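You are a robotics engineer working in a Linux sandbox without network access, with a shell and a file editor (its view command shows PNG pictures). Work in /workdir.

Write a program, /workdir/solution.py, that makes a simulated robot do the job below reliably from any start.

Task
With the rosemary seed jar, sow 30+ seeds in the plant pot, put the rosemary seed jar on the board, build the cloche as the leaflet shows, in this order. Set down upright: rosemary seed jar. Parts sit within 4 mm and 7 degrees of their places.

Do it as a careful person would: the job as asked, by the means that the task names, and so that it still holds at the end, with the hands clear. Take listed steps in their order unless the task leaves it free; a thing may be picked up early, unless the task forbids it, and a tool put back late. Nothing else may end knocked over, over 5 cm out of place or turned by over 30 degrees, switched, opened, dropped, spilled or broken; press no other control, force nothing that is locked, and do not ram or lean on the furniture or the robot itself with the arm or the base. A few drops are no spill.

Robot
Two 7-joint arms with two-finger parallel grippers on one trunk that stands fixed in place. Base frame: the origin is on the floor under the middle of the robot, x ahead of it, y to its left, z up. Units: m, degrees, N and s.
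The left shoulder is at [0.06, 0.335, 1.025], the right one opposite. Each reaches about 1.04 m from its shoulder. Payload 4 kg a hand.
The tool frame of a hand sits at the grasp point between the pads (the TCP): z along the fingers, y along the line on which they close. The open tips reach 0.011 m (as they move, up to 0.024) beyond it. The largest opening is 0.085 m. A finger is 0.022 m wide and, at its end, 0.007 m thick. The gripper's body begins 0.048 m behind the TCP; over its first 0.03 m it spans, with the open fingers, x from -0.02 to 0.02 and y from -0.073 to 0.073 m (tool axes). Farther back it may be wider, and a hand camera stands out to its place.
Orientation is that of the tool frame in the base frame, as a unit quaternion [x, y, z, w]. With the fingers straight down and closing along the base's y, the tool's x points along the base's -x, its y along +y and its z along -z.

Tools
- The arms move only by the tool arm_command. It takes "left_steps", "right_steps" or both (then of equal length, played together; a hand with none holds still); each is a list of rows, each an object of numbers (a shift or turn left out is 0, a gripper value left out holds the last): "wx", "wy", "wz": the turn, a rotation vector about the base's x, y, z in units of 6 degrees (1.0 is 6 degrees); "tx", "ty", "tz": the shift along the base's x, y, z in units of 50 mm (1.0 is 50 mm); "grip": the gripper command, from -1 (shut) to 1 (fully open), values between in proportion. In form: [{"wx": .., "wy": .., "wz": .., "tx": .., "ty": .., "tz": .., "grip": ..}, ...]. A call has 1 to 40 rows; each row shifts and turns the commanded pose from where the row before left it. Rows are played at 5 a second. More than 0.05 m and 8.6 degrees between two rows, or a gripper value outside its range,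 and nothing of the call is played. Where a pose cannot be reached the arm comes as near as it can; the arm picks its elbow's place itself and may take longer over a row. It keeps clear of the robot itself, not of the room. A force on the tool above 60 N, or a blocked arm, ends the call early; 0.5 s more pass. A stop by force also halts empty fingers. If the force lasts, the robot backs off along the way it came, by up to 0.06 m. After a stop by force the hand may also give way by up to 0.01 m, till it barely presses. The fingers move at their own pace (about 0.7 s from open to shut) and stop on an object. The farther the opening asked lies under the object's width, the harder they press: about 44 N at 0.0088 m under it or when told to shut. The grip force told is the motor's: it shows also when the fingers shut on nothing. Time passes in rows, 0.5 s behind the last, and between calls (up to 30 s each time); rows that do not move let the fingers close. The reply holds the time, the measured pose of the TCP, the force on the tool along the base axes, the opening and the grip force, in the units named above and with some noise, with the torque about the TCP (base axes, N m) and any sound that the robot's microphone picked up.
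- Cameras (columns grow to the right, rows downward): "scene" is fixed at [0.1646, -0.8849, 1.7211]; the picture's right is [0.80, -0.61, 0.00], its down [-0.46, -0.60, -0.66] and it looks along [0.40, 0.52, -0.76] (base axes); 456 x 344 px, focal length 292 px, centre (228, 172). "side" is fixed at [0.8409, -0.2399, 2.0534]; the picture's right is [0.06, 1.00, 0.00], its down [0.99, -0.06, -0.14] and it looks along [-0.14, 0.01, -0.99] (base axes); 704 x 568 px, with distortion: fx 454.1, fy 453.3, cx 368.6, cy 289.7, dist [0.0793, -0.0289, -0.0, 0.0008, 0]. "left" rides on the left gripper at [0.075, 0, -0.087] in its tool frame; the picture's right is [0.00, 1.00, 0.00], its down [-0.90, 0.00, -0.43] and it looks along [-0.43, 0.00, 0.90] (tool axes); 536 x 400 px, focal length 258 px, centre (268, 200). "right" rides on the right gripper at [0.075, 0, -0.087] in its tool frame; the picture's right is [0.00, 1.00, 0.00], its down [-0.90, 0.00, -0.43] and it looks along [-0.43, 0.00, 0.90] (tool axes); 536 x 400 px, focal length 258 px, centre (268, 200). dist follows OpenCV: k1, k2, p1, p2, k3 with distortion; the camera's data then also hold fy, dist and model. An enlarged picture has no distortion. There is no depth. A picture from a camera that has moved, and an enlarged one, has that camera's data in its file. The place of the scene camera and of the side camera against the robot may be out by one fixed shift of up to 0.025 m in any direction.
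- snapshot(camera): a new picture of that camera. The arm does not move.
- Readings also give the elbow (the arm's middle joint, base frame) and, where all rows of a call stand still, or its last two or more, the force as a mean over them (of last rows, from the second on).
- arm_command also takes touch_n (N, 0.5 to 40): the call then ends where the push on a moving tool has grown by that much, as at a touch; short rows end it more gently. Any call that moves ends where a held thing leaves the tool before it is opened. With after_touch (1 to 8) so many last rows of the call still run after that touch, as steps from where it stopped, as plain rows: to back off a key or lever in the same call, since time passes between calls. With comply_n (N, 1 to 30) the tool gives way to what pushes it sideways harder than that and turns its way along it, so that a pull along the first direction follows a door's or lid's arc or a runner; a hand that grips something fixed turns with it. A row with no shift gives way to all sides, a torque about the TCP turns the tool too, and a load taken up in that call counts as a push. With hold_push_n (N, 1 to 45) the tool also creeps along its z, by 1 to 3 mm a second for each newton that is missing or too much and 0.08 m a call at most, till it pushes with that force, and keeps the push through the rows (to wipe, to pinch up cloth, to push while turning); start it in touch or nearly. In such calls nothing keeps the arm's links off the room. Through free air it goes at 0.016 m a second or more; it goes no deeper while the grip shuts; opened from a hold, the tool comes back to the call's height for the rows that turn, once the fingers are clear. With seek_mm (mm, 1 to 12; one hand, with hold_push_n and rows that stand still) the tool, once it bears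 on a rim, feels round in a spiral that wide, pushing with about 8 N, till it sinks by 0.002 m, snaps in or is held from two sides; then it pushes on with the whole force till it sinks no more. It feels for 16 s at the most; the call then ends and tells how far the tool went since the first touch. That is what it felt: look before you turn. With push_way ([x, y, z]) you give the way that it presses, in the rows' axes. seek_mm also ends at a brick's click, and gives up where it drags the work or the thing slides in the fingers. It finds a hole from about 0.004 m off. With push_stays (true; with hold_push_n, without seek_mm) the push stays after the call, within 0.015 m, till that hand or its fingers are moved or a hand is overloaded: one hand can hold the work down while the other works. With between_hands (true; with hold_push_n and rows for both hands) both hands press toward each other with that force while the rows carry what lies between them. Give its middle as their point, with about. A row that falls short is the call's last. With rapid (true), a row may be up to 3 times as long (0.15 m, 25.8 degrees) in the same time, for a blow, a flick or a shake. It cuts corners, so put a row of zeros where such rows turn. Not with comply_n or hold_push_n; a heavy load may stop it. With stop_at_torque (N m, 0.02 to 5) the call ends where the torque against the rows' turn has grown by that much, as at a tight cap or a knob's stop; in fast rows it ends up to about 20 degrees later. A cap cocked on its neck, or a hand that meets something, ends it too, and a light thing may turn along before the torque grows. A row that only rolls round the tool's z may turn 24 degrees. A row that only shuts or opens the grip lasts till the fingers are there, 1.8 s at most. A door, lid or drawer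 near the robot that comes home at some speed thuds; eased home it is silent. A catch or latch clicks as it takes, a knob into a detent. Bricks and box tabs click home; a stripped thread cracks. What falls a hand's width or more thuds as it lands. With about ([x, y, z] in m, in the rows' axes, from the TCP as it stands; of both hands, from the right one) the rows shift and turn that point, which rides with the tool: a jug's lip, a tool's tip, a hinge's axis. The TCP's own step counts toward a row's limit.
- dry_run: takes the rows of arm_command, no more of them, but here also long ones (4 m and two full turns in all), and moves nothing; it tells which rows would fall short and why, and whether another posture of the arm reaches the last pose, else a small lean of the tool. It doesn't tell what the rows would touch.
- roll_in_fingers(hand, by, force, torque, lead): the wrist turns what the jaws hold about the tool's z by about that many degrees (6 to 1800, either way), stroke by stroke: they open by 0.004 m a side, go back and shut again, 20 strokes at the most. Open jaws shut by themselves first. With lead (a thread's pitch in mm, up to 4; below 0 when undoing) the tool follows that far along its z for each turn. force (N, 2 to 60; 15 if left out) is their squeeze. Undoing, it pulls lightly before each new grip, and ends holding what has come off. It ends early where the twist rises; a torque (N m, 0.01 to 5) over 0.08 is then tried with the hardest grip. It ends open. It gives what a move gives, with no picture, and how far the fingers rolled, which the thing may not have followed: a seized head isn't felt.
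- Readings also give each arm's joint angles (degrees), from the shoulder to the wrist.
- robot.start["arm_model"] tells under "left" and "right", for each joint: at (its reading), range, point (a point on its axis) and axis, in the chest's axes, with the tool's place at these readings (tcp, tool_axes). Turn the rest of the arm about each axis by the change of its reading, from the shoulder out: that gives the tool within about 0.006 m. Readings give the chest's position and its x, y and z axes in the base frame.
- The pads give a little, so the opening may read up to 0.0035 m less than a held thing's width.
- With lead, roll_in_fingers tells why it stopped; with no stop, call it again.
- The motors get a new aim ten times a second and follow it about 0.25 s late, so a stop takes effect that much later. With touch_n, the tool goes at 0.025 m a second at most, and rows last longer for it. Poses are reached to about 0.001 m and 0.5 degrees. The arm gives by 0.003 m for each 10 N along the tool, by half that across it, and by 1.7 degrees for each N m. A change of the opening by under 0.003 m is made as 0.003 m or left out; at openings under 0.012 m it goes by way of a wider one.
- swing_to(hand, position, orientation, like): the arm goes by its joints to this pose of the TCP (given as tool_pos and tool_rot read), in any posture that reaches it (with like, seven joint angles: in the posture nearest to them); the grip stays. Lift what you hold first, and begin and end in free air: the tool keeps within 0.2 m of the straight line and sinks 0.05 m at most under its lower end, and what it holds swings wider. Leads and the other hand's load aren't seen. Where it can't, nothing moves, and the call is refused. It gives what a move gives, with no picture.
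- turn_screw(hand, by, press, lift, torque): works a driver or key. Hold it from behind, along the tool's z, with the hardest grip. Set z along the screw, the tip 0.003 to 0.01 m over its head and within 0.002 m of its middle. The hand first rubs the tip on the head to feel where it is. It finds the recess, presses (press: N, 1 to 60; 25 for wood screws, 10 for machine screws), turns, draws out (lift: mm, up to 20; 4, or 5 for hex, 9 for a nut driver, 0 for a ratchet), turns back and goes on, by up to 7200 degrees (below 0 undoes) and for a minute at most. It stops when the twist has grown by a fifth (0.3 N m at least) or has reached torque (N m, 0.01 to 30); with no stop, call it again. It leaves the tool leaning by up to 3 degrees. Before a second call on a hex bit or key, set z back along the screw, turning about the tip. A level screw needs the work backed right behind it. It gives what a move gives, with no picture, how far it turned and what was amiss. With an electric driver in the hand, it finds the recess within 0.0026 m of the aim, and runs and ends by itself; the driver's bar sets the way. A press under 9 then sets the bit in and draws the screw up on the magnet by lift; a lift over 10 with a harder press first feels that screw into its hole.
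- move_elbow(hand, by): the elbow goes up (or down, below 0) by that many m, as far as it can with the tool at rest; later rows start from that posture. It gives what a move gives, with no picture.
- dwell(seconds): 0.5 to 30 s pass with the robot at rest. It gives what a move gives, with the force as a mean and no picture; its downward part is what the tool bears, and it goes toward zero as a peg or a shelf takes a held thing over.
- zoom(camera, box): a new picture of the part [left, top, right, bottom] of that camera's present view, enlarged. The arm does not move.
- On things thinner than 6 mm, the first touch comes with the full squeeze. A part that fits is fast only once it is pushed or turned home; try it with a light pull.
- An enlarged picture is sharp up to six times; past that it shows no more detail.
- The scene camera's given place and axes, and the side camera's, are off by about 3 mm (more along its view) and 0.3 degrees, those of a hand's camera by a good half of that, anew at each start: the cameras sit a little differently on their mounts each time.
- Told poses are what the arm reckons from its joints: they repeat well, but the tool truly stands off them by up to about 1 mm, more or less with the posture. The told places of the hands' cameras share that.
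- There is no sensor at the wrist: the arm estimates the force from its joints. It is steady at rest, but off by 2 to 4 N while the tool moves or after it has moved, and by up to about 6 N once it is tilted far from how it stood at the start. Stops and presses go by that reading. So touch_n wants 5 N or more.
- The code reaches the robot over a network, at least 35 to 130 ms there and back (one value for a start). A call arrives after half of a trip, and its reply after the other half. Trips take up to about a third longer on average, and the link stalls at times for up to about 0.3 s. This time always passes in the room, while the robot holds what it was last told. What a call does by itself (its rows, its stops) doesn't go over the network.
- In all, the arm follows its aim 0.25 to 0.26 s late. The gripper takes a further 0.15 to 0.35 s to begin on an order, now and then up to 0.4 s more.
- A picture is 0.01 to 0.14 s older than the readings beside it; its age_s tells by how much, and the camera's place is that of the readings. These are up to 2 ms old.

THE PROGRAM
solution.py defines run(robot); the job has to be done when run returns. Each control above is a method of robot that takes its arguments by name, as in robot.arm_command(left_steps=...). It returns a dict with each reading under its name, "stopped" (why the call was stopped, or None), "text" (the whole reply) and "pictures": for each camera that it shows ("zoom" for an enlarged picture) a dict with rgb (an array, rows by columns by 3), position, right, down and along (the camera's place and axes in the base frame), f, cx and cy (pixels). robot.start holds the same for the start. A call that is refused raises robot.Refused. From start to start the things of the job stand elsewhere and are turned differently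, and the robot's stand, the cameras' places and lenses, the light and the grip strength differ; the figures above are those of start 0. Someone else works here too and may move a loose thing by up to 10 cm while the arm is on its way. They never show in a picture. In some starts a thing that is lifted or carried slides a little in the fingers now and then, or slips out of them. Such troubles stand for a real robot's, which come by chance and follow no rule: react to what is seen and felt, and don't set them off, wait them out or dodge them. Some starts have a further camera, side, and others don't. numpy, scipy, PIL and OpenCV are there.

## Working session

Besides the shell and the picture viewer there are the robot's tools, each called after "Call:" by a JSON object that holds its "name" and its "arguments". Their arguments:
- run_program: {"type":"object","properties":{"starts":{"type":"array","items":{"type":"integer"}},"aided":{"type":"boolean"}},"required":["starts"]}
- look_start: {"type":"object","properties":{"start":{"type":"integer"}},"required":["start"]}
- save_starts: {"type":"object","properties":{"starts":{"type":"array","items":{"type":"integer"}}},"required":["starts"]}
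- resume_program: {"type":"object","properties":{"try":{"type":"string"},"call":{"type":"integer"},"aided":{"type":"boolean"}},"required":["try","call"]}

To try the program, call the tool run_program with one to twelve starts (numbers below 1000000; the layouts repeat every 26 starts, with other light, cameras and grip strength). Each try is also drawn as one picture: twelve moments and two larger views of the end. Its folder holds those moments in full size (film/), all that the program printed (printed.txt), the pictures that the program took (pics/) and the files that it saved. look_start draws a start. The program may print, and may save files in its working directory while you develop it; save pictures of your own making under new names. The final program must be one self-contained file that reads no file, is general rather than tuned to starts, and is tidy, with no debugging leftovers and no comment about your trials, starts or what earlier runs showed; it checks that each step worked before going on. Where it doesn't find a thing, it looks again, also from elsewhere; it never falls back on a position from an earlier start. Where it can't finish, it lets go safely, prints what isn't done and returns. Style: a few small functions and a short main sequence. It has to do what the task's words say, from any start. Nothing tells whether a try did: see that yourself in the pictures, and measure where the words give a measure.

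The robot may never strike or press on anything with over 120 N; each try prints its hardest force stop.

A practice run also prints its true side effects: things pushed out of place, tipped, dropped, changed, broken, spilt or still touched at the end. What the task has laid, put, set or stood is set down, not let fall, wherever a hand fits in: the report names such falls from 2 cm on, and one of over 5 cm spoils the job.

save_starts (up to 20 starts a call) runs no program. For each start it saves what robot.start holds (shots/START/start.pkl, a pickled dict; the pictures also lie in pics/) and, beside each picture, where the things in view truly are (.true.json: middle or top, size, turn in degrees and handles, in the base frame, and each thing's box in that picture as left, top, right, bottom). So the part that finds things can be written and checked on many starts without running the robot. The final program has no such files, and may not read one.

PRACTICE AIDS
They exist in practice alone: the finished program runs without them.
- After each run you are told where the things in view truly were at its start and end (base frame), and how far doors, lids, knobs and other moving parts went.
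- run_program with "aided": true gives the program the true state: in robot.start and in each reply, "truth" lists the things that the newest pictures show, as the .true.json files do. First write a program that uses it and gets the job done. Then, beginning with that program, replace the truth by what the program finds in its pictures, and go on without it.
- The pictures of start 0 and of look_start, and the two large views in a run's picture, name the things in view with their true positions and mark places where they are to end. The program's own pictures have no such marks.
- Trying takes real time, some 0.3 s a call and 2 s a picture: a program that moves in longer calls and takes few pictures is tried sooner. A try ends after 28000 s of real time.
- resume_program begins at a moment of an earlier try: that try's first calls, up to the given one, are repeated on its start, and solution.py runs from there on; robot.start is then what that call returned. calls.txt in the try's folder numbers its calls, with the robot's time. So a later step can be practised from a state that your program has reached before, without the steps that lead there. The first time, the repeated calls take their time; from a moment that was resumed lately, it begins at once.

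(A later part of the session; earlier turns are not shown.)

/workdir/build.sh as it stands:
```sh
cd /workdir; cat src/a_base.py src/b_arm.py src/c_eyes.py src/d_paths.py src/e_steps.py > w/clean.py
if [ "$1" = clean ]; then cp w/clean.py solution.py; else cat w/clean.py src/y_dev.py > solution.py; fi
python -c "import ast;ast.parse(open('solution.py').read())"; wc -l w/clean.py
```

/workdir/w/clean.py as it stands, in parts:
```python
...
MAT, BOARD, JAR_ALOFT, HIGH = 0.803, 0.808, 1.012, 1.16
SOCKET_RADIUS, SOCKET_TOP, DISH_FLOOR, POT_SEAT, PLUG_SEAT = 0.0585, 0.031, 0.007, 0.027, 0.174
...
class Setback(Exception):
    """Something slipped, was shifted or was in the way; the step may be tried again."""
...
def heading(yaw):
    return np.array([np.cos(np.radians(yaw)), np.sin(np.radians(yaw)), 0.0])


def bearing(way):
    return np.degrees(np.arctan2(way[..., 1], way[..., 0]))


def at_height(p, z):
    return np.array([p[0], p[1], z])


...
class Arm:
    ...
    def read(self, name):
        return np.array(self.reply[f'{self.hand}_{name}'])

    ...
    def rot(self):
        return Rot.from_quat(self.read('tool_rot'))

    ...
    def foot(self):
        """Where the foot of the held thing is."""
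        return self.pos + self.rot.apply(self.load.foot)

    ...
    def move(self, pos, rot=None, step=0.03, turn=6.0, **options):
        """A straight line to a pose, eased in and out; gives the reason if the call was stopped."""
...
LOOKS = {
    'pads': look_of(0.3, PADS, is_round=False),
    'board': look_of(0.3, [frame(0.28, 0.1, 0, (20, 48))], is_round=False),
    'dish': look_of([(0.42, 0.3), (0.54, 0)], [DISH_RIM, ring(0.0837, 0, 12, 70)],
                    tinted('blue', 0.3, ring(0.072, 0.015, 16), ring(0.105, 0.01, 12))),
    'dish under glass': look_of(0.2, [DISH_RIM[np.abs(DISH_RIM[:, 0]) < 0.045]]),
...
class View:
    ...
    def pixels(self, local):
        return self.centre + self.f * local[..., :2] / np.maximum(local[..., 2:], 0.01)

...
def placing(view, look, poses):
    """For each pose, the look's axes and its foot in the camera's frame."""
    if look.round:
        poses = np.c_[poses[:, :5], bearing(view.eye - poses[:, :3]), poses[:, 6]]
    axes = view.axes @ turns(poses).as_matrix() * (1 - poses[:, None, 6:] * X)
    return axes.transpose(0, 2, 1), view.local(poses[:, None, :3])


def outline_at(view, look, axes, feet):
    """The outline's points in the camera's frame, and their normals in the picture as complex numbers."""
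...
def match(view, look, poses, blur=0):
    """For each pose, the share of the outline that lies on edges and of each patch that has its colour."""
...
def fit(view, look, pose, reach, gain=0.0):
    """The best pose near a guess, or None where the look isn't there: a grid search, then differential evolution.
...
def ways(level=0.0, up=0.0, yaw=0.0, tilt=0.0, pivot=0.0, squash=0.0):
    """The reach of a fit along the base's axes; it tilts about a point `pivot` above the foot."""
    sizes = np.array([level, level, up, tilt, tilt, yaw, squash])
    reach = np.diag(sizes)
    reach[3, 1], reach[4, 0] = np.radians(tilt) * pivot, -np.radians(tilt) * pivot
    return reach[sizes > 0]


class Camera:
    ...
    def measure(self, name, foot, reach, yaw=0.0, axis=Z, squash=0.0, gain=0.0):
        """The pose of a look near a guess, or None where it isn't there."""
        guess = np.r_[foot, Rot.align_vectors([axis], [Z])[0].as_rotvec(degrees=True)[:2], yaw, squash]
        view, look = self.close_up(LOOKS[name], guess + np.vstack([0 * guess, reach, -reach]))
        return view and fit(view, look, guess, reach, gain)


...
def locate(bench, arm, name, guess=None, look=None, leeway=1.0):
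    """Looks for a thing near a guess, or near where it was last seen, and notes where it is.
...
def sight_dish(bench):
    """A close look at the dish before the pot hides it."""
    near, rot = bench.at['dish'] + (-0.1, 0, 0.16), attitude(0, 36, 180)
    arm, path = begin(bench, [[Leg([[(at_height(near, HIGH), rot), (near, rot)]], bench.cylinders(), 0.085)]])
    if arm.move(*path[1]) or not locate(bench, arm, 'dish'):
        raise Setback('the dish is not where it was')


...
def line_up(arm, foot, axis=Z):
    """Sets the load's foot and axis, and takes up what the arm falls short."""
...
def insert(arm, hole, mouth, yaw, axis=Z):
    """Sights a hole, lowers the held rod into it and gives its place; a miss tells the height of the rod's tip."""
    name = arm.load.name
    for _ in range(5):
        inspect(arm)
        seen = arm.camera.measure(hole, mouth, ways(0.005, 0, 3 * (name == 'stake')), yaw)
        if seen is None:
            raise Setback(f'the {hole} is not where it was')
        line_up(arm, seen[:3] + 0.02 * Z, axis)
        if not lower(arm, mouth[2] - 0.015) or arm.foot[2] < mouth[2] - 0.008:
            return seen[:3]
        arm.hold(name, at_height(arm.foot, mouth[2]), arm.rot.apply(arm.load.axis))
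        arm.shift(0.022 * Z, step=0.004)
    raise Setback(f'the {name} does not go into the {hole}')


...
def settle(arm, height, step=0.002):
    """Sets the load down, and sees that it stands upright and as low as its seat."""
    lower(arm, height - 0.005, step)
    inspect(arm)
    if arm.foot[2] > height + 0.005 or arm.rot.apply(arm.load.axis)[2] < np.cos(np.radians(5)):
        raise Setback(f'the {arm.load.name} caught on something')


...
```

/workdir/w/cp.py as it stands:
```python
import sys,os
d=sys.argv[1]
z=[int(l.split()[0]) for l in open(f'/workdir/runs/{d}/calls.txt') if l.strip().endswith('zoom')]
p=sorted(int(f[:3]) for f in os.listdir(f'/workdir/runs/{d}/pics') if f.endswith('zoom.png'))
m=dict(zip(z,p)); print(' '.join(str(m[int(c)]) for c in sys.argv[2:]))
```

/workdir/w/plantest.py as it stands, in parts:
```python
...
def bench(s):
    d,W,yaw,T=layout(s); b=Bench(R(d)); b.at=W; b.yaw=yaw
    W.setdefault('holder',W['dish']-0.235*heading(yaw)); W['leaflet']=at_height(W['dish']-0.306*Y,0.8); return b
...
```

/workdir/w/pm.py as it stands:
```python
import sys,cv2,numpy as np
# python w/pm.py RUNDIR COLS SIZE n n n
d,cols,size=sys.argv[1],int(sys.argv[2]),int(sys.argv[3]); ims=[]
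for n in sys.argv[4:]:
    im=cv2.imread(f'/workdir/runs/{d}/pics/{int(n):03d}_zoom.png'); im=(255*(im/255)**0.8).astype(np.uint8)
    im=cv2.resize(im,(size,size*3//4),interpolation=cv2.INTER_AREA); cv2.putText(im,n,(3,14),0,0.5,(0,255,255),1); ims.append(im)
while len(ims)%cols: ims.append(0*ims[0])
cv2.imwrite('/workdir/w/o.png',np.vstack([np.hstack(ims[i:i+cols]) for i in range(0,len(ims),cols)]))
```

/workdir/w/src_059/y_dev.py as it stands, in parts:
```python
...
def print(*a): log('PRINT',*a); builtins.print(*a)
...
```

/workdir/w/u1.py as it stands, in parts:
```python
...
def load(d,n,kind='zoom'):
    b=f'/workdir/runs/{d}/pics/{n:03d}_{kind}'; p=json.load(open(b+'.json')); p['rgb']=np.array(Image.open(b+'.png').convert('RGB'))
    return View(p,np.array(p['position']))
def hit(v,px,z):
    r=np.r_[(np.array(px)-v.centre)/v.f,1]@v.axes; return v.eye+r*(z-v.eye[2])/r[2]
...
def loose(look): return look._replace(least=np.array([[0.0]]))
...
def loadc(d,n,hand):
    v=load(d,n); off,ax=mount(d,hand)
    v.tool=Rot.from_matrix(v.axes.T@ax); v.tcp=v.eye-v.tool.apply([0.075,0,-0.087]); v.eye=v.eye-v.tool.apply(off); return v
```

View /workdir/w/o.png

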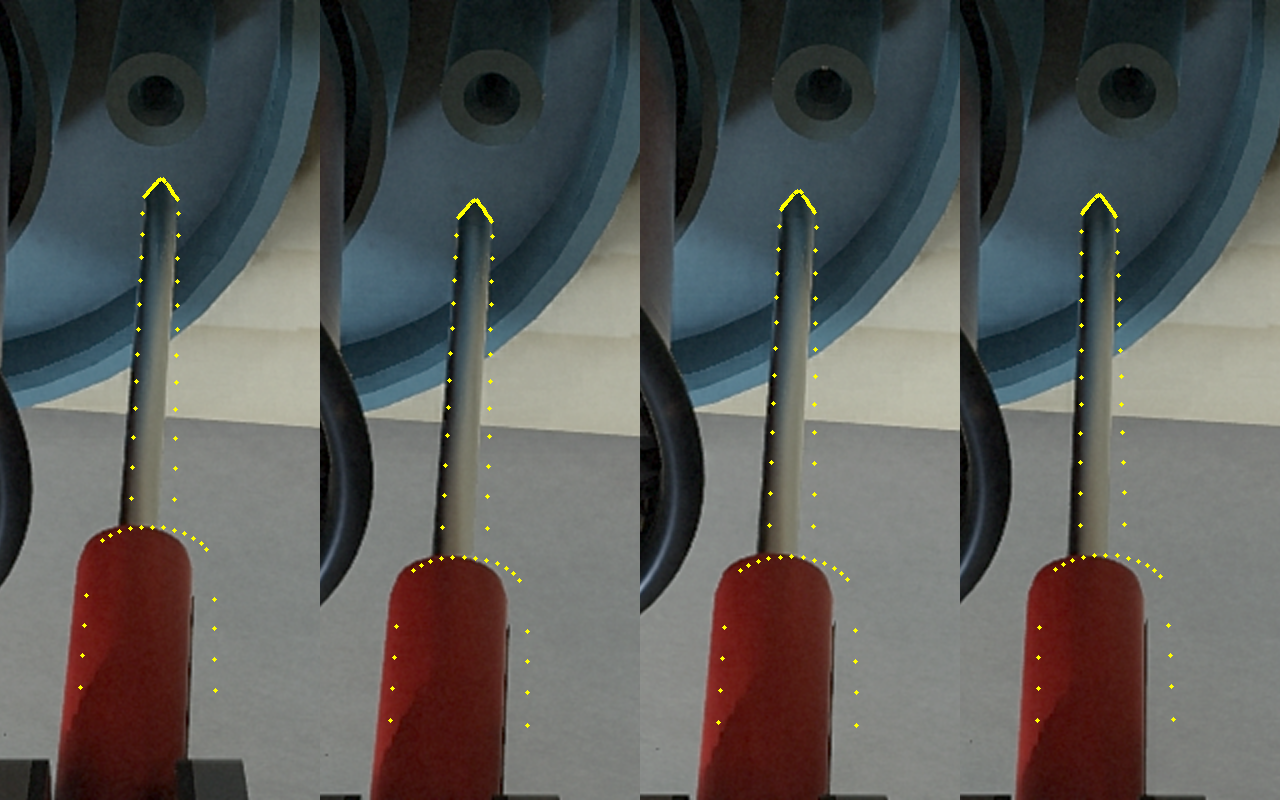

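```bash
cd /workdir; cat > w/u7.py <<'EOF'
exec(open('/workdir/w/u1.py').read())
d='059_start158'; ims=[]; L=LOOKS['held pot']; h='right'
vs=loadc(d,242,h); s=fit(vs,loose(LOOKS['thermometer socket']),np.r_[hit(vs,(268,215),BOARD+SOCKET_TOP),0,0,0,0],ways(0.005))
dish=at_height(s[:3]-SOCKET_RADIUS*heading(95),BOARD); print('dish',dish.round(4))
for n in (241,249,258,266,276):
    v=loadc(d,n,h); g=np.r_[dish+POT_SEAT*Z,0,0,0,0]
    at=v.pixels(outline_at(v,L,*placing(v,L,g[None]))[0])[0]; ins=((at>5)&(at<[531,395])).all(1)
    LL=loose(L._replace(outline=L.outline[ins]))
    p=fit(v,LL,g,ways(0.008)); q=fit(v,LL,g,ways(0.008,0.006))
    print(n,(1000*(p-g)[:3]).round(1),(1000*(q-g)[:3]).round(1),match(v,LL,np.array([p,q]))[:,0].round(2))
EOF
python w/u7.py; a=$(python w/cp.py 059_start158 131 136 137 143 147 150); echo $a; python w/pm.py 059_start158 3 500 $a
```

```text
dish [ 0.6658 -0.0837  0.808 ]
241 [ 4.7 -2.   0. ] [-3.4  0.5  4.6] [0.66 0.87]
249 [ 3.7 -0.5  0. ] [-2.9  0.5  4.1] [0.6  0.84]
258 [ 3.6 -0.6  0. ] [-3.1  0.5  4.2] [0.6  0.86]
266 [ 4.4 -2.   0. ] [-2.8  0.5  4. ] [0.64 0.84]
276 [ 3.2 -3.   0. ] [-3.1  0.4  4.3] [0.71 0.89]
156 161 162 169 173 176
```

View /workdir/w/o.png

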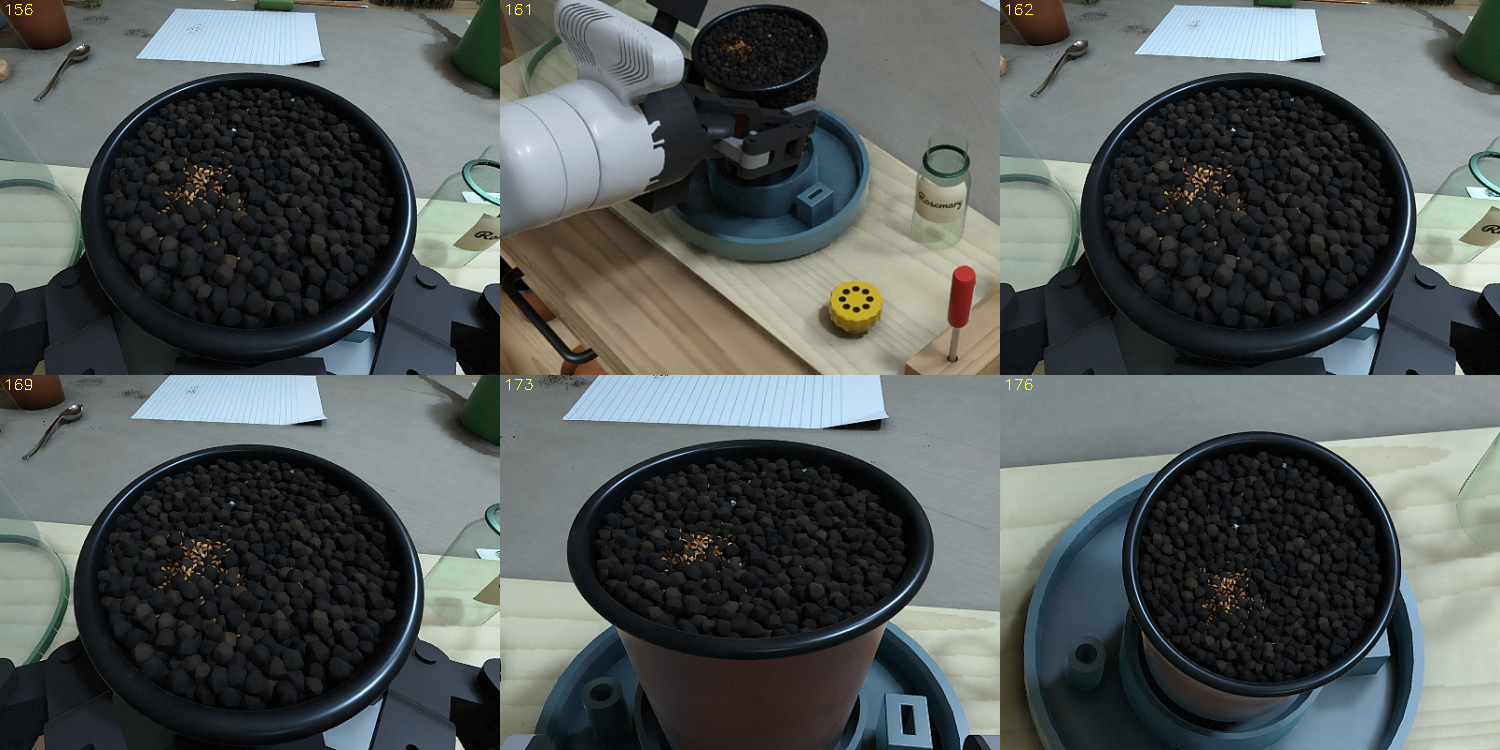

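Call:
{"name": "save_starts", "arguments": {"starts": [158,132,131,136,141]}}

```text
shots/158: start.pkl, pics/000_scene.true.json, pics/000_right.true.json, pics/000_left.true.json, pics/000_side.true.json
shots/132: start.pkl, pics/000_scene.true.json, pics/000_right.true.json, pics/000_left.true.json, pics/000_side.true.json
shots/131: start.pkl, pics/000_scene.true.json, pics/000_right.true.json, pics/000_left.true.json, pics/000_side.true.json
shots/136: start.pkl, pics/000_scene.true.json, pics/000_right.true.json, pics/000_left.true.json, pics/000_side.true.json
shots/141: start.pkl, pics/000_scene.true.json, pics/000_right.true.json, pics/000_left.true.json, pics/000_side.true.json
```

```bash
cd /workdir; python - <<'EOF'
import json,glob,pickle
for s in [158,132,131,136,141,107,0,2]:
    T={}
    for f in glob.glob(f'shots/{s}/pics/*.true.json'):
        for t in json.load(open(f))['things']: T[t['name']]=t
    st=pickle.load(open(f'shots/{s}/start.pkl','rb'))
    print(s,[(n.split()[-1],T[n]['centre'],T[n]['foot_top_z']) for n in('cloche dish','plant pot') if n in T],st['chest position'],st['left_tool_pos'])
EOF
```

```text
158 [('dish', [0.665, -0.085, 0.828], [0.808, 0.848]), ('pot', [0.893, -0.04, 0.846], [0.803, 0.888])] [-0.0, -0.0001, 1.0249] [0.423, 0.1796, 1.1084]
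132 [('dish', [0.665, -0.085, 0.828], [0.808, 0.848]), ('pot', [0.893, -0.04, 0.846], [0.803, 0.888])] [0.0, -0.0001, 1.0249] [0.4235, 0.1789, 1.0649]
131 [('dish', [0.668, -0.043, 0.826], [0.808, 0.845]), ('pot', [0.911, 0.024, 0.846], [0.803, 0.888])] [-0.0001, -0.0, 1.0248] [0.3911, 0.2425, 1.1512]
136 [('dish', [0.612, -0.05, 0.826], [0.808, 0.845]), ('pot', [0.841, -0.066, 0.846], [0.803, 0.888])] [0.0, -0.0002, 1.0247] [0.393, 0.2389, 1.1238]
141 [('dish', [0.575, -0.032, 0.826], [0.808, 0.845]), ('pot', [0.856, 0.03, 0.846], [0.803, 0.888])] [0.0002, -0.0001, 1.0249] [0.3925, 0.2387, 1.1392]
107 [('dish', [0.616, 0.029, 0.826], [0.808, 0.845]), ('pot', [0.877, -0.103, 0.846], [0.803, 0.888])] [0.0001, 0.0, 1.0248] [0.4621, 0.2865, 1.1122]
0 [('dish', [0.656, -0.09, 0.826], [0.808, 0.845]), ('pot', [0.924, -0.106, 0.846], [0.803, 0.888])] [-0.0002, -0.0001, 1.0248] [0.4302, 0.1639, 1.114]
2 [('dish', [0.665, -0.085, 0.828], [0.808, 0.848]), ('pot', [0.893, -0.04, 0.846], [0.803, 0.888])] [-0.0002, -0.0001, 1.0246] [0.4304, 0.1598, 1.0951]
```

```bash
cd /workdir; python - <<'EOF'
import json,glob,collections
S=collections.defaultdict(lambda:collections.defaultdict(list))
for s in range(26):
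    T={}
    for f in glob.glob(f'shots/{s}/pics/*.true.json'):
        for t in json.load(open(f))['things']: T[t['name']]=t
    for n,t in T.items():
        if 'size' in t and any(k in n for k in('cloche','plant','thermo','dome','plug','rosemary','holder')) and 'leaflet' not in n: S[n][(tuple(t['size']),tuple(t['foot_top_z']))].append(s)
for n in S:
    print(n)
    for k,v in S[n].items(): print('   ',k,v if len(v)<9 else len(v))
EOF
```

```text
rosemary seed jar
    ((0.04, 0.04, 0.086), (0.8, 0.886)) 26
plant pot
    ((0.101, 0.101, 0.085), (0.803, 0.888)) 26
cloche dish
    ((0.168, 0.168, 0.037), (0.808, 0.845)) 25
    ((0.168, 0.168, 0.037), (0.808, 0.848)) [2]
plant stake
    ((0.003, 0.018, 0.115), (0.812, 0.927)) 25
    ((0.003, 0.018, 0.115), (0.815, 0.93)) [2]
stem thermometer
    ((0.014, 0.014, 0.115), (0.811, 0.927)) 25
    ((0.014, 0.014, 0.115), (0.813, 0.929)) [2]
clear dome
    ((0.152, 0.152, 0.186), (0.808, 0.994)) 25
    ((0.152, 0.152, 0.186), (0.808, 0.997)) [2]
vent plug
    ((0.038, 0.038, 0.025), (0.808, 0.833)) 25
    ((0.038, 0.038, 0.025), (0.809, 0.835)) [2]
stake holder
    ((0.04, 0.14, 0.03), (0.808, 0.838)) 23
cloche board
    ((0.56, 0.2, 0.008), (0.8, 0.808)) 20
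    ((0.56, 0.2, 0.008), (0.8, 0.812)) [2]
```

```bash
cd /workdir; python - <<'EOF'
p='src/e_steps.py'; s=open(p).read()
def rep(a,b):
    global s
    assert s.count(a)==1,a
    s=s.replace(a,b)
rep('''    """A close look at the dish before the pot hides it."""
''','''    """A close look at the dish before the pot hides it; the board may lie high, so the height seen counts by half."""
''')
rep('''    if arm.move(*path[1]) or not locate(bench, arm, 'dish'):
        raise Setback('the dish is not where it was')
''','''    seen = None if arm.move(*path[1]) else arm.camera.measure('dish', bench.at['dish'], ways(0.012, 0.006))
    if seen is None:
        raise Setback('the dish is not where it was')
    bench.at['dish'] = at_height(seen, (seen[2] + BOARD) / 2)
''')
rep('''    """Sights a hole, lowers the held rod into it and gives its place; a miss tells the height of the rod's tip."""
    name = arm.load.name
    for _ in range(5):
''','''    """Sights a hole, lowers the held rod into it and gives its place.

    A miss tells the height of the rod's tip; after more misses the rod is tried a little nearer and farther.
    """
    name, ahead = arm.load.name, heading(bearing(arm.rot.apply(Z)))
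    for nudge in (0, 0, -0.0012, 0.0012, -0.0024, 0.0024):
''')
rep("line_up(arm, seen[:3] + 0.02 * Z, axis)","line_up(arm, seen[:3] + nudge * ahead + 0.02 * Z, axis)")
rep("if arm.foot[2] > height + 0.005 or","if arm.foot[2] > height + 0.006 or")
open(p,'w').write(s)
EOF
bash build.sh; awk 'length>120{print FILENAME": "FNR}' w/clean.py; cat w/sum.sh
```

```text
1251 w/clean.py
for d in /workdir/runs/$1_start*; do echo "== ${d##*_} seeds $(grep count_seeds $d/log.txt | awk '{print $4}' | tr '\n' ' ') $(grep END $d/log.txt | sed 's/.*END //; s/tilt /t/; s/thermometer/th/; s/z -\?0 //; s/\.0//g' | tr '\n' ';' | cut -c1-230)"; done
```

Call:
{"name": "run_program", "arguments": {"starts": [158,184,131], "aided": true}}

```text
start 158: the program ran to its end; ended at 602 s after 302 calls; force stops 0; side effects: none; picture: runs/061_start158/film.png
truly, at the start (base frame, m): rosemary seed jar middle [0.68, 0.309, 0.843], turned -92.0 degrees; plant pot middle [0.893, -0.04, 0.846], turned 154.0 degrees; board top [0.665, -0.085, 0.81], turned 95.0 degrees; cloche dish middle [0.665, -0.085, 0.828], turned 95.0 degrees; plant stake middle [0.729, -0.318, 0.872], turned 95.0 degrees; stem thermometer middle [0.637, -0.325, 0.871], turned 95.0 degrees; clear dome middle [0.647, 0.109, 0.903], turned 95.0 degrees; vent plug middle [0.628, -0.239, 0.822], turned 95.0 degrees; cloche leaflet middle [0.596, -0.654, 0.933], turned -91.0 degrees
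truly, at the end (base frame, m): rosemary seed jar middle [0.735, -0.212, 0.854], turned -44.0 degrees; plant pot middle [0.666, -0.085, 0.879], turned 168.0 degrees; board top [0.665, -0.085, 0.81], turned 95.0 degrees; cloche dish middle [0.665, -0.085, 0.828], turned 95.0 degrees; plant stake middle [0.669, -0.142, 0.874], turned 95.0 degrees; stem thermometer middle [0.657, -0.027, 0.874], turned 114.0 degrees; clear dome middle [0.665, -0.086, 0.91], turned 98.0 degrees; vent plug middle [0.664, -0.086, 1.003], turned 100.0 degrees; cloche board middle [0.665, -0.085, 0.806], turned 95.0 degrees; stake holder middle [0.685, -0.319, 0.825], turned 95.0 degrees; plant label middle [0.796, -0.299, 0.804], turned -82.0 degrees
truly, parts that move: seed drawer slides from 0 (shut) to 300 (open) mm: 0 at the start, 0 to 0 on the way, 0 at the end; label drawer slides from 0 (shut) to 300 (open) mm: 0 at the start, 0 to 0 on the way, 0 at the end; mister nozzle turns from 0 (shut) to 90 (open) degrees: 90 at the start, 90 to 90 on the way, 90 at the end; mister trigger turns from 0 (shut) to 20 (open) degrees: -0 at the start, -0 to -0 on the way, -0 at the end; propagator switch turns from -12 (shut) to 12 (open) degrees: -12 at the start, -12 to -12 on the way, -12 at the end; cloth drawer slides from 0 (shut) to 300 (open) mm: 0 at the start, 0 to 0 on the way, 0 at the end
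Setback: the jar is not where it was.
Setback: the stake has slipped.
Done: the seeds are sown, the jar is on the board and the cloche is built.

start 184: the program ran to its end; ended at 511 s after 253 calls; force stops 0; side effects: none; picture: runs/061_start184/film.png
truly, at the start (base frame, m): rosemary seed jar middle [0.68, 0.309, 0.843], turned -92.0 degrees; plant pot middle [0.893, -0.04, 0.846], turned 154.0 degrees; board top [0.665, -0.085, 0.81], turned 95.0 degrees; cloche dish middle [0.665, -0.085, 0.828], turned 95.0 degrees; plant stake middle [0.729, -0.318, 0.872], turned 95.0 degrees; stem thermometer middle [0.637, -0.325, 0.871], turned 95.0 degrees; clear dome middle [0.647, 0.109, 0.903], turned 95.0 degrees; vent plug middle [0.628, -0.239, 0.822], turned 95.0 degrees; cloche board middle [0.665, -0.085, 0.806], turned 95.0 degrees; stake holder middle [0.685, -0.319, 0.825], turned 95.0 degrees
truly, at the end (base frame, m): rosemary seed jar middle [0.699, -0.233, 0.853], turned -128.0 degrees; plant pot middle [0.665, -0.086, 0.879], turned 165.0 degrees; board top [0.665, -0.085, 0.81], turned 95.0 degrees; cloche dish middle [0.665, -0.085, 0.828], turned 95.0 degrees; plant stake middle [0.669, -0.145, 0.874], turned 95.0 degrees; stem thermometer middle [0.657, -0.025, 0.874], turned 113.0 degrees; clear dome middle [0.665, -0.086, 0.91], turned 96.0 degrees; vent plug middle [0.664, -0.086, 1.003], turned 95.0 degrees; cloche board middle [0.665, -0.085, 0.806], turned 95.0 degrees; stake holder middle [0.685, -0.319, 0.825], turned 95.0 degrees; plant label middle [0.796, -0.299, 0.804], turned -82.0 degrees
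truly, parts that move: seed drawer slides from 0 (shut) to 300 (open) mm: 0 at the start, 0 to 0 on the way, 0 at the end; label drawer slides from 0 (shut) to 300 (open) mm: 0 at the start, 0 to 0 on the way, 0 at the end; mister nozzle turns from 0 (shut) to 90 (open) degrees: 90 at the start, 90 to 90 on the way, 90 at the end; mister trigger turns from 0 (shut) to 20 (open) degrees: -0 at the start, -0 to -0 on the way, -0 at the end; cloth drawer slides from 0 (shut) to 300 (open) mm: 0 at the start, 0 to 0 on the way, 0 at the end; propagator switch turns from -12 (shut) to 12 (open) degrees: -12 at the start, -12 to -12 on the way, -12 at the end
Done: the seeds are sown, the jar is on the board and the cloche is built.

start 131: the program ran to its end; ended at 492 s after 255 calls; force stops 0; side effects: none; picture: runs/061_start131/film.png
truly, at the start (base frame, m): rosemary seed jar middle [0.695, 0.283, 0.843], turned -87.0 degrees; plant pot middle [0.911, 0.024, 0.846], turned 121.0 degrees; board top [0.668, -0.043, 0.808], turned -90.0 degrees; cloche dish middle [0.668, -0.043, 0.826], turned -90.0 degrees; plant stake middle [0.621, 0.19, 0.869], turned -90.0 degrees; stem thermometer middle [0.714, 0.195, 0.869], turned -89.0 degrees; clear dome middle [0.67, -0.237, 0.901], turned -90.0 degrees; vent plug middle [0.717, 0.108, 0.82], turned -90.0 degrees; cloche board middle [0.668, -0.043, 0.804], turned -90.0 degrees; stake holder middle [0.666, 0.192, 0.823], turned -90.0 degrees
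truly, at the end (base frame, m): rosemary seed jar middle [0.608, 0.12, 0.851], turned 10.0 degrees; plant pot middle [0.669, -0.043, 0.878], turned 133.0 degrees; cloche dish middle [0.668, -0.043, 0.826], turned -90.0 degrees; plant stake middle [0.668, 0.016, 0.872], turned -89.0 degrees; stem thermometer middle [0.669, -0.104, 0.872], turned -105.0 degrees; clear dome middle [0.67, -0.042, 0.908], turned -89.0 degrees; vent plug middle [0.671, -0.042, 1.001], turned -90.0 degrees; cloche board middle [0.668, -0.043, 0.804], turned -90.0 degrees; stake holder middle [0.666, 0.194, 0.823], turned -90.0 degrees
truly, parts that move: seed drawer slides from 0 (shut) to 300 (open) mm: 0 at the start, 0 to 0 on the way, 0 at the end; label drawer slides from 0 (shut) to 300 (open) mm: 0 at the start, 0 to 0 on the way, 0 at the end; mister nozzle turns from 0 (shut) to 90 (open) degrees: 90 at the start, 90 to 90 on the way, 90 at the end; mister trigger turns from 0 (shut) to 20 (open) degrees: -0 at the start, -0 to -0 on the way, -0 at the end
Done: the seeds are sown, the jar is on the board and the cloche is built.
```

```bash
cd /workdir; bash w/sum.sh 061; for s in 158 184 131; do echo "== $s"; grep -E "_dish |lower|sits|PRINT|socket|stop:" runs/061_start$s/log.txt | cut -c1-150 | awk 'NR>1' | head -34; done | cut -c1-140 | head -90
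```

```text
== start131 seeds 184  pot [1 0] t0;stake [0 0.5] t0;th [1 -2.5] z -1 t3;dome [2 1] t0;plug [3 1] t0;
== start158 seeds 102  pot [1 0] z 1 t1;stake [-1.1 1.3] z 2 t2;th [-2.9 -0.3] z 1 t4;dome [0 -1] z 1 t1;plug [-1 -1] z 1 t1;
== start184 seeds 91  pot [0 -1] z 1 t1;stake [-1.1 -1.7] z 2 t2;th [-2.9 1.7] z 1 t4;dome [0 -1] z 1 t1;plug [-1 -1] z 1 t1;
== 158
   12 c9   see 003_sockets 0.77 d [-0.8 0.0 0.0] err [-2.0 1.2 0.0] dyaw 0.0 
   48 c22 PRINT Setback: the jar is not where it was.
  177 c87 stop: stopped in row 9 (left hand): the force on the tool changed  F [-3.2, -3.8, 2.3] w 0.0396 []
  177 c87 lower (True, 'foot 0.8112 aim 0.8030', [-3.2, -3.8, 2.3])
  182 c91 sits ('jar', True)
  200 c98   see 030_dish 0.71 0.86 d [0.5 -1.2 2.8] err [-0.7 -0.0 2.8] 
  250 c125   see 038_dish 0.45 0.55 d [-1.9 -0.9 0.0] err [-2.6 -0.9 1.4] 
  260 c131 stop: stopped in row 18 (left hand): the force on the tool changed F [-3.5, -4.0, -2.1] w 0.0784 []
  260 c131 lower (True, 'foot 0.8357 aim 0.8314', [-3.5, -4.0, -2.1])
  265 c136 sits ('pot', True)
  305 c152 stop: stopped in row 6 (right hand): the held thing left the tool; F [1.3, -0.8, 0.8] w 0.0 []
  306 c153 PRINT Setback: the stake has slipped.
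  332 c163   see 047_dish 0.48 0.75 d [4.2 -7.2 0.0] err [-0.8 -0.2 1.4] 
  384 c191   see 057_stake-socket 0.79 d [0.2 0.3 0.0] err [-0.5 0.2 1.4] dyaw -0.6 
  394 c196 lower (False, 'foot 0.8255 aim 0.8254', [0.7, -0.7, 0.8])
  397 c199 sits ('stake', True)
  442 c225   see 066_thermometer-socket 0.64 d [0.1 -0.2 0.0] err [-0.4 0.0 1.4] 
  452 c230 lower (False, 'foot 0.8261 aim 0.8254', [1.8, -2.6, 2.2])
  455 c233 sits ('thermometer', True)
  513 c260 lower (False, 'foot 0.8469 aim 0.8464', [-2.6, -2.7, -0.9])
  520 c265 stop: stopped in row 15 (left hand): the force on the tool changed F [-3.6, -1.6, 0.1] w 0.0368 []
  520 c265 lower (True, 'foot 0.8172 aim 0.8104', [-3.6, -1.6, 0.1])
  524 c268 sits ('dome', True)
  584 c292 lower (False, 'foot 0.9922 aim 0.9841', [1.4, -0.5, 9.4])
  600 c301 sits ('plug', True)
  600 c301 PRINT Done: the seeds are sown, the jar is on the board and the cloche is built.
== 184
   17 c9   see 003_sockets 0.69 d [-1.1 -0.2 0.0] err [1.4 -0.8 0.0] dyaw -0.2 
  150 c72 stop: stopped in row 8 (right hand): the force on the tool changed F [0.8, -2.5, 1.6] w 0.0384 []
  150 c72 lower (True, 'foot 0.8105 aim 0.8030', [0.8, -2.5, 1.6])
  154 c76 sits ('jar', True)
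  178 c84   see 025_dish 0.76 0.86 d [-2.3 0.7 2.4] err [0.2 0.1 2.4] 
  226 c108   NOT 033_dish 0.39 0.50 d [1.5 0.1 0.0] err [1.7 0.3 1.2] 
  232 c111 stop: stopped in row 17 (left hand): the force on the tool changed F [0.3, -2.8, 3.1] w 0.0775 []
  232 c111 lower (True, 'foot 0.8369 aim 0.8312', [0.3, -2.8, 3.1])
  238 c116 sits ('pot', True)
  294 c142   see 044_stake-socket 0.70 d [-0.1 -1.2 0.0] err [-0.1 -1.1 1.2] dyaw -0.6 
  302 c146 lower (False, 'foot 0.8254 aim 0.8252', [1.7, -1.3, 0.5])
  305 c149 sits ('stake', True)
  348 c175   see 053_thermometer-socket 0.58 d [-0.5 0.5 0.0] err [-0.3 -0.6 1.2] 
  357 c178 lower (False, 'foot 0.8261 aim 0.8252', [1.0, -0.3, 3.5])
  360 c181 sits ('thermometer', True)
  420 c208 lower (False, 'foot 0.8472 aim 0.8462', [-1.5, -1.3, 0.2])
  426 c213 stop: stopped in row 13 (left hand): the force on the tool changed F [-0.4, -2.3, 2.6] w 0.0372 []
  426 c213 lower (True, 'foot 0.8171 aim 0.8102', [-0.4, -2.3, 2.6])
  430 c216 sits ('dome', True)
  493 c243 lower (False, 'foot 0.9924 aim 0.9842', [0.8, -0.7, 10.8])
  508 c252 sits ('plug', True)
  508 c252 PRINT Done: the seeds are sown, the jar is on the board and the cloche is built.
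== 131
   17 c9   see 003_sockets 0.76 d [-0.3 -0.0 0.0] err [2.3 -1.8 0.0] dyaw 0.6 
  146 c70 stop: stopped in row 8 (left hand): the force on the tool changed  F [0.5, -2.0, 1.7] w 0.0387 []
  146 c70 lower (True, 'foot 0.8086 aim 0.8030', [0.5, -2.0, 1.7])
  151 c74 sits ('jar', True)
  165 c81   see 025_dish 0.74 0.60 d [-1.4 1.3 1.1] err [1.2 -0.5 1.1] 
  217 c108   see 033_dish 0.44 0.31 d [-0.5 2.7 0.0] err [0.7 2.2 0.5] 
  226 c114 stop: stopped in row 19 (left hand): the held thing left the tool; F [-0.2, -1.3, 5.6] w 0.0772 []
  226 c114 lower (True, 'foot 0.8306 aim 0.8305', [-0.2, -1.3, 5.6])
  232 c119 sits ('pot', True)
  273 c142   see 044_stake-socket 0.53 d [-1.2 0.9 0.0] err [-0.6 0.4 0.5] dyaw 0.7 
  283 c147 lower (False, 'foot 0.8246 aim 0.8245', [0.2, 1.0, 2.4])
  286 c150 sits ('stake', True)
  325 c176   see 053_thermometer-socket 0.77 d [-0.2 0.4 0.0] err [0.4 0.8 0.5] 
  335 c181 lower (False, 'foot 0.8238 aim 0.8245', [0.2, -0.3, 2.5])
  338 c184 sits ('thermometer', True)
  401 c210 lower (False, 'foot 0.8456 aim 0.8455', [0.3, 0.6, -0.8])
  408 c215 stop: stopped in row 14 (right hand): the force on the tool change F [0.6, 0.1, 1.0] w 0.0375 []
  408 c215 lower (True, 'foot 0.8157 aim 0.8095', [0.6, 0.1, 1.0])
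  411 c218 sits ('dome', True)
  473 c245 lower (False, 'foot 0.9903 aim 0.9828', [-0.1, -0.2, 8.4])
  489 c254 sits ('plug', True)
  489 c254 PRINT Done: the seeds are sown, the jar is on the board and the cloche is built.
```

```bash
cd /workdir; bash build.sh clean; cp solution.py w/solution_062.py; cp -r src w/src_062; diff w/solution_059.py solution.py; python -m pyflakes solution.py 2>&1 | head
```

```text
1251 w/clean.py
862c862
<     """A close look at the dish before the pot hides it."""
---
>     """A close look at the dish before the pot hides it; the board may lie high, so the height seen counts by half."""
865c865,866
<     if arm.move(*path[1]) or not locate(bench, arm, 'dish'):
---
>     seen = None if arm.move(*path[1]) else arm.camera.measure('dish', bench.at['dish'], ways(0.012, 0.006))
>     if seen is None:
866a868
>     bench.at['dish'] = at_height(seen, (seen[2] + BOARD) / 2)
1000,1002c1002,1007
<     """Sights a hole, lowers the held rod into it and gives its place; a miss tells the height of the rod's tip."""
<     name = arm.load.name
<     for _ in range(5):
---
>     """Sights a hole, lowers the held rod into it and gives its place.
> 
>     A miss tells the height of the rod's tip; after more misses the rod is tried a little nearer and farther.
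>     """
>     name, ahead = arm.load.name, heading(bearing(arm.rot.apply(Z)))
>     for nudge in (0, 0, -0.0012, 0.0012, -0.0024, 0.0024):
1007c1012
<         line_up(arm, seen[:3] + 0.02 * Z, axis)
---
>         line_up(arm, seen[:3] + nudge * ahead + 0.02 * Z, axis)
1092c1097
<     if arm.foot[2] > height + 0.005 or arm.rot.apply(arm.load.axis)[2] < np.cos(np.radians(5)):
---
>     if arm.foot[2] > height + 0.006 or arm.rot.apply(arm.load.axis)[2] < np.cos(np.radians(5)):
python3.13: No module named pyflakes
```

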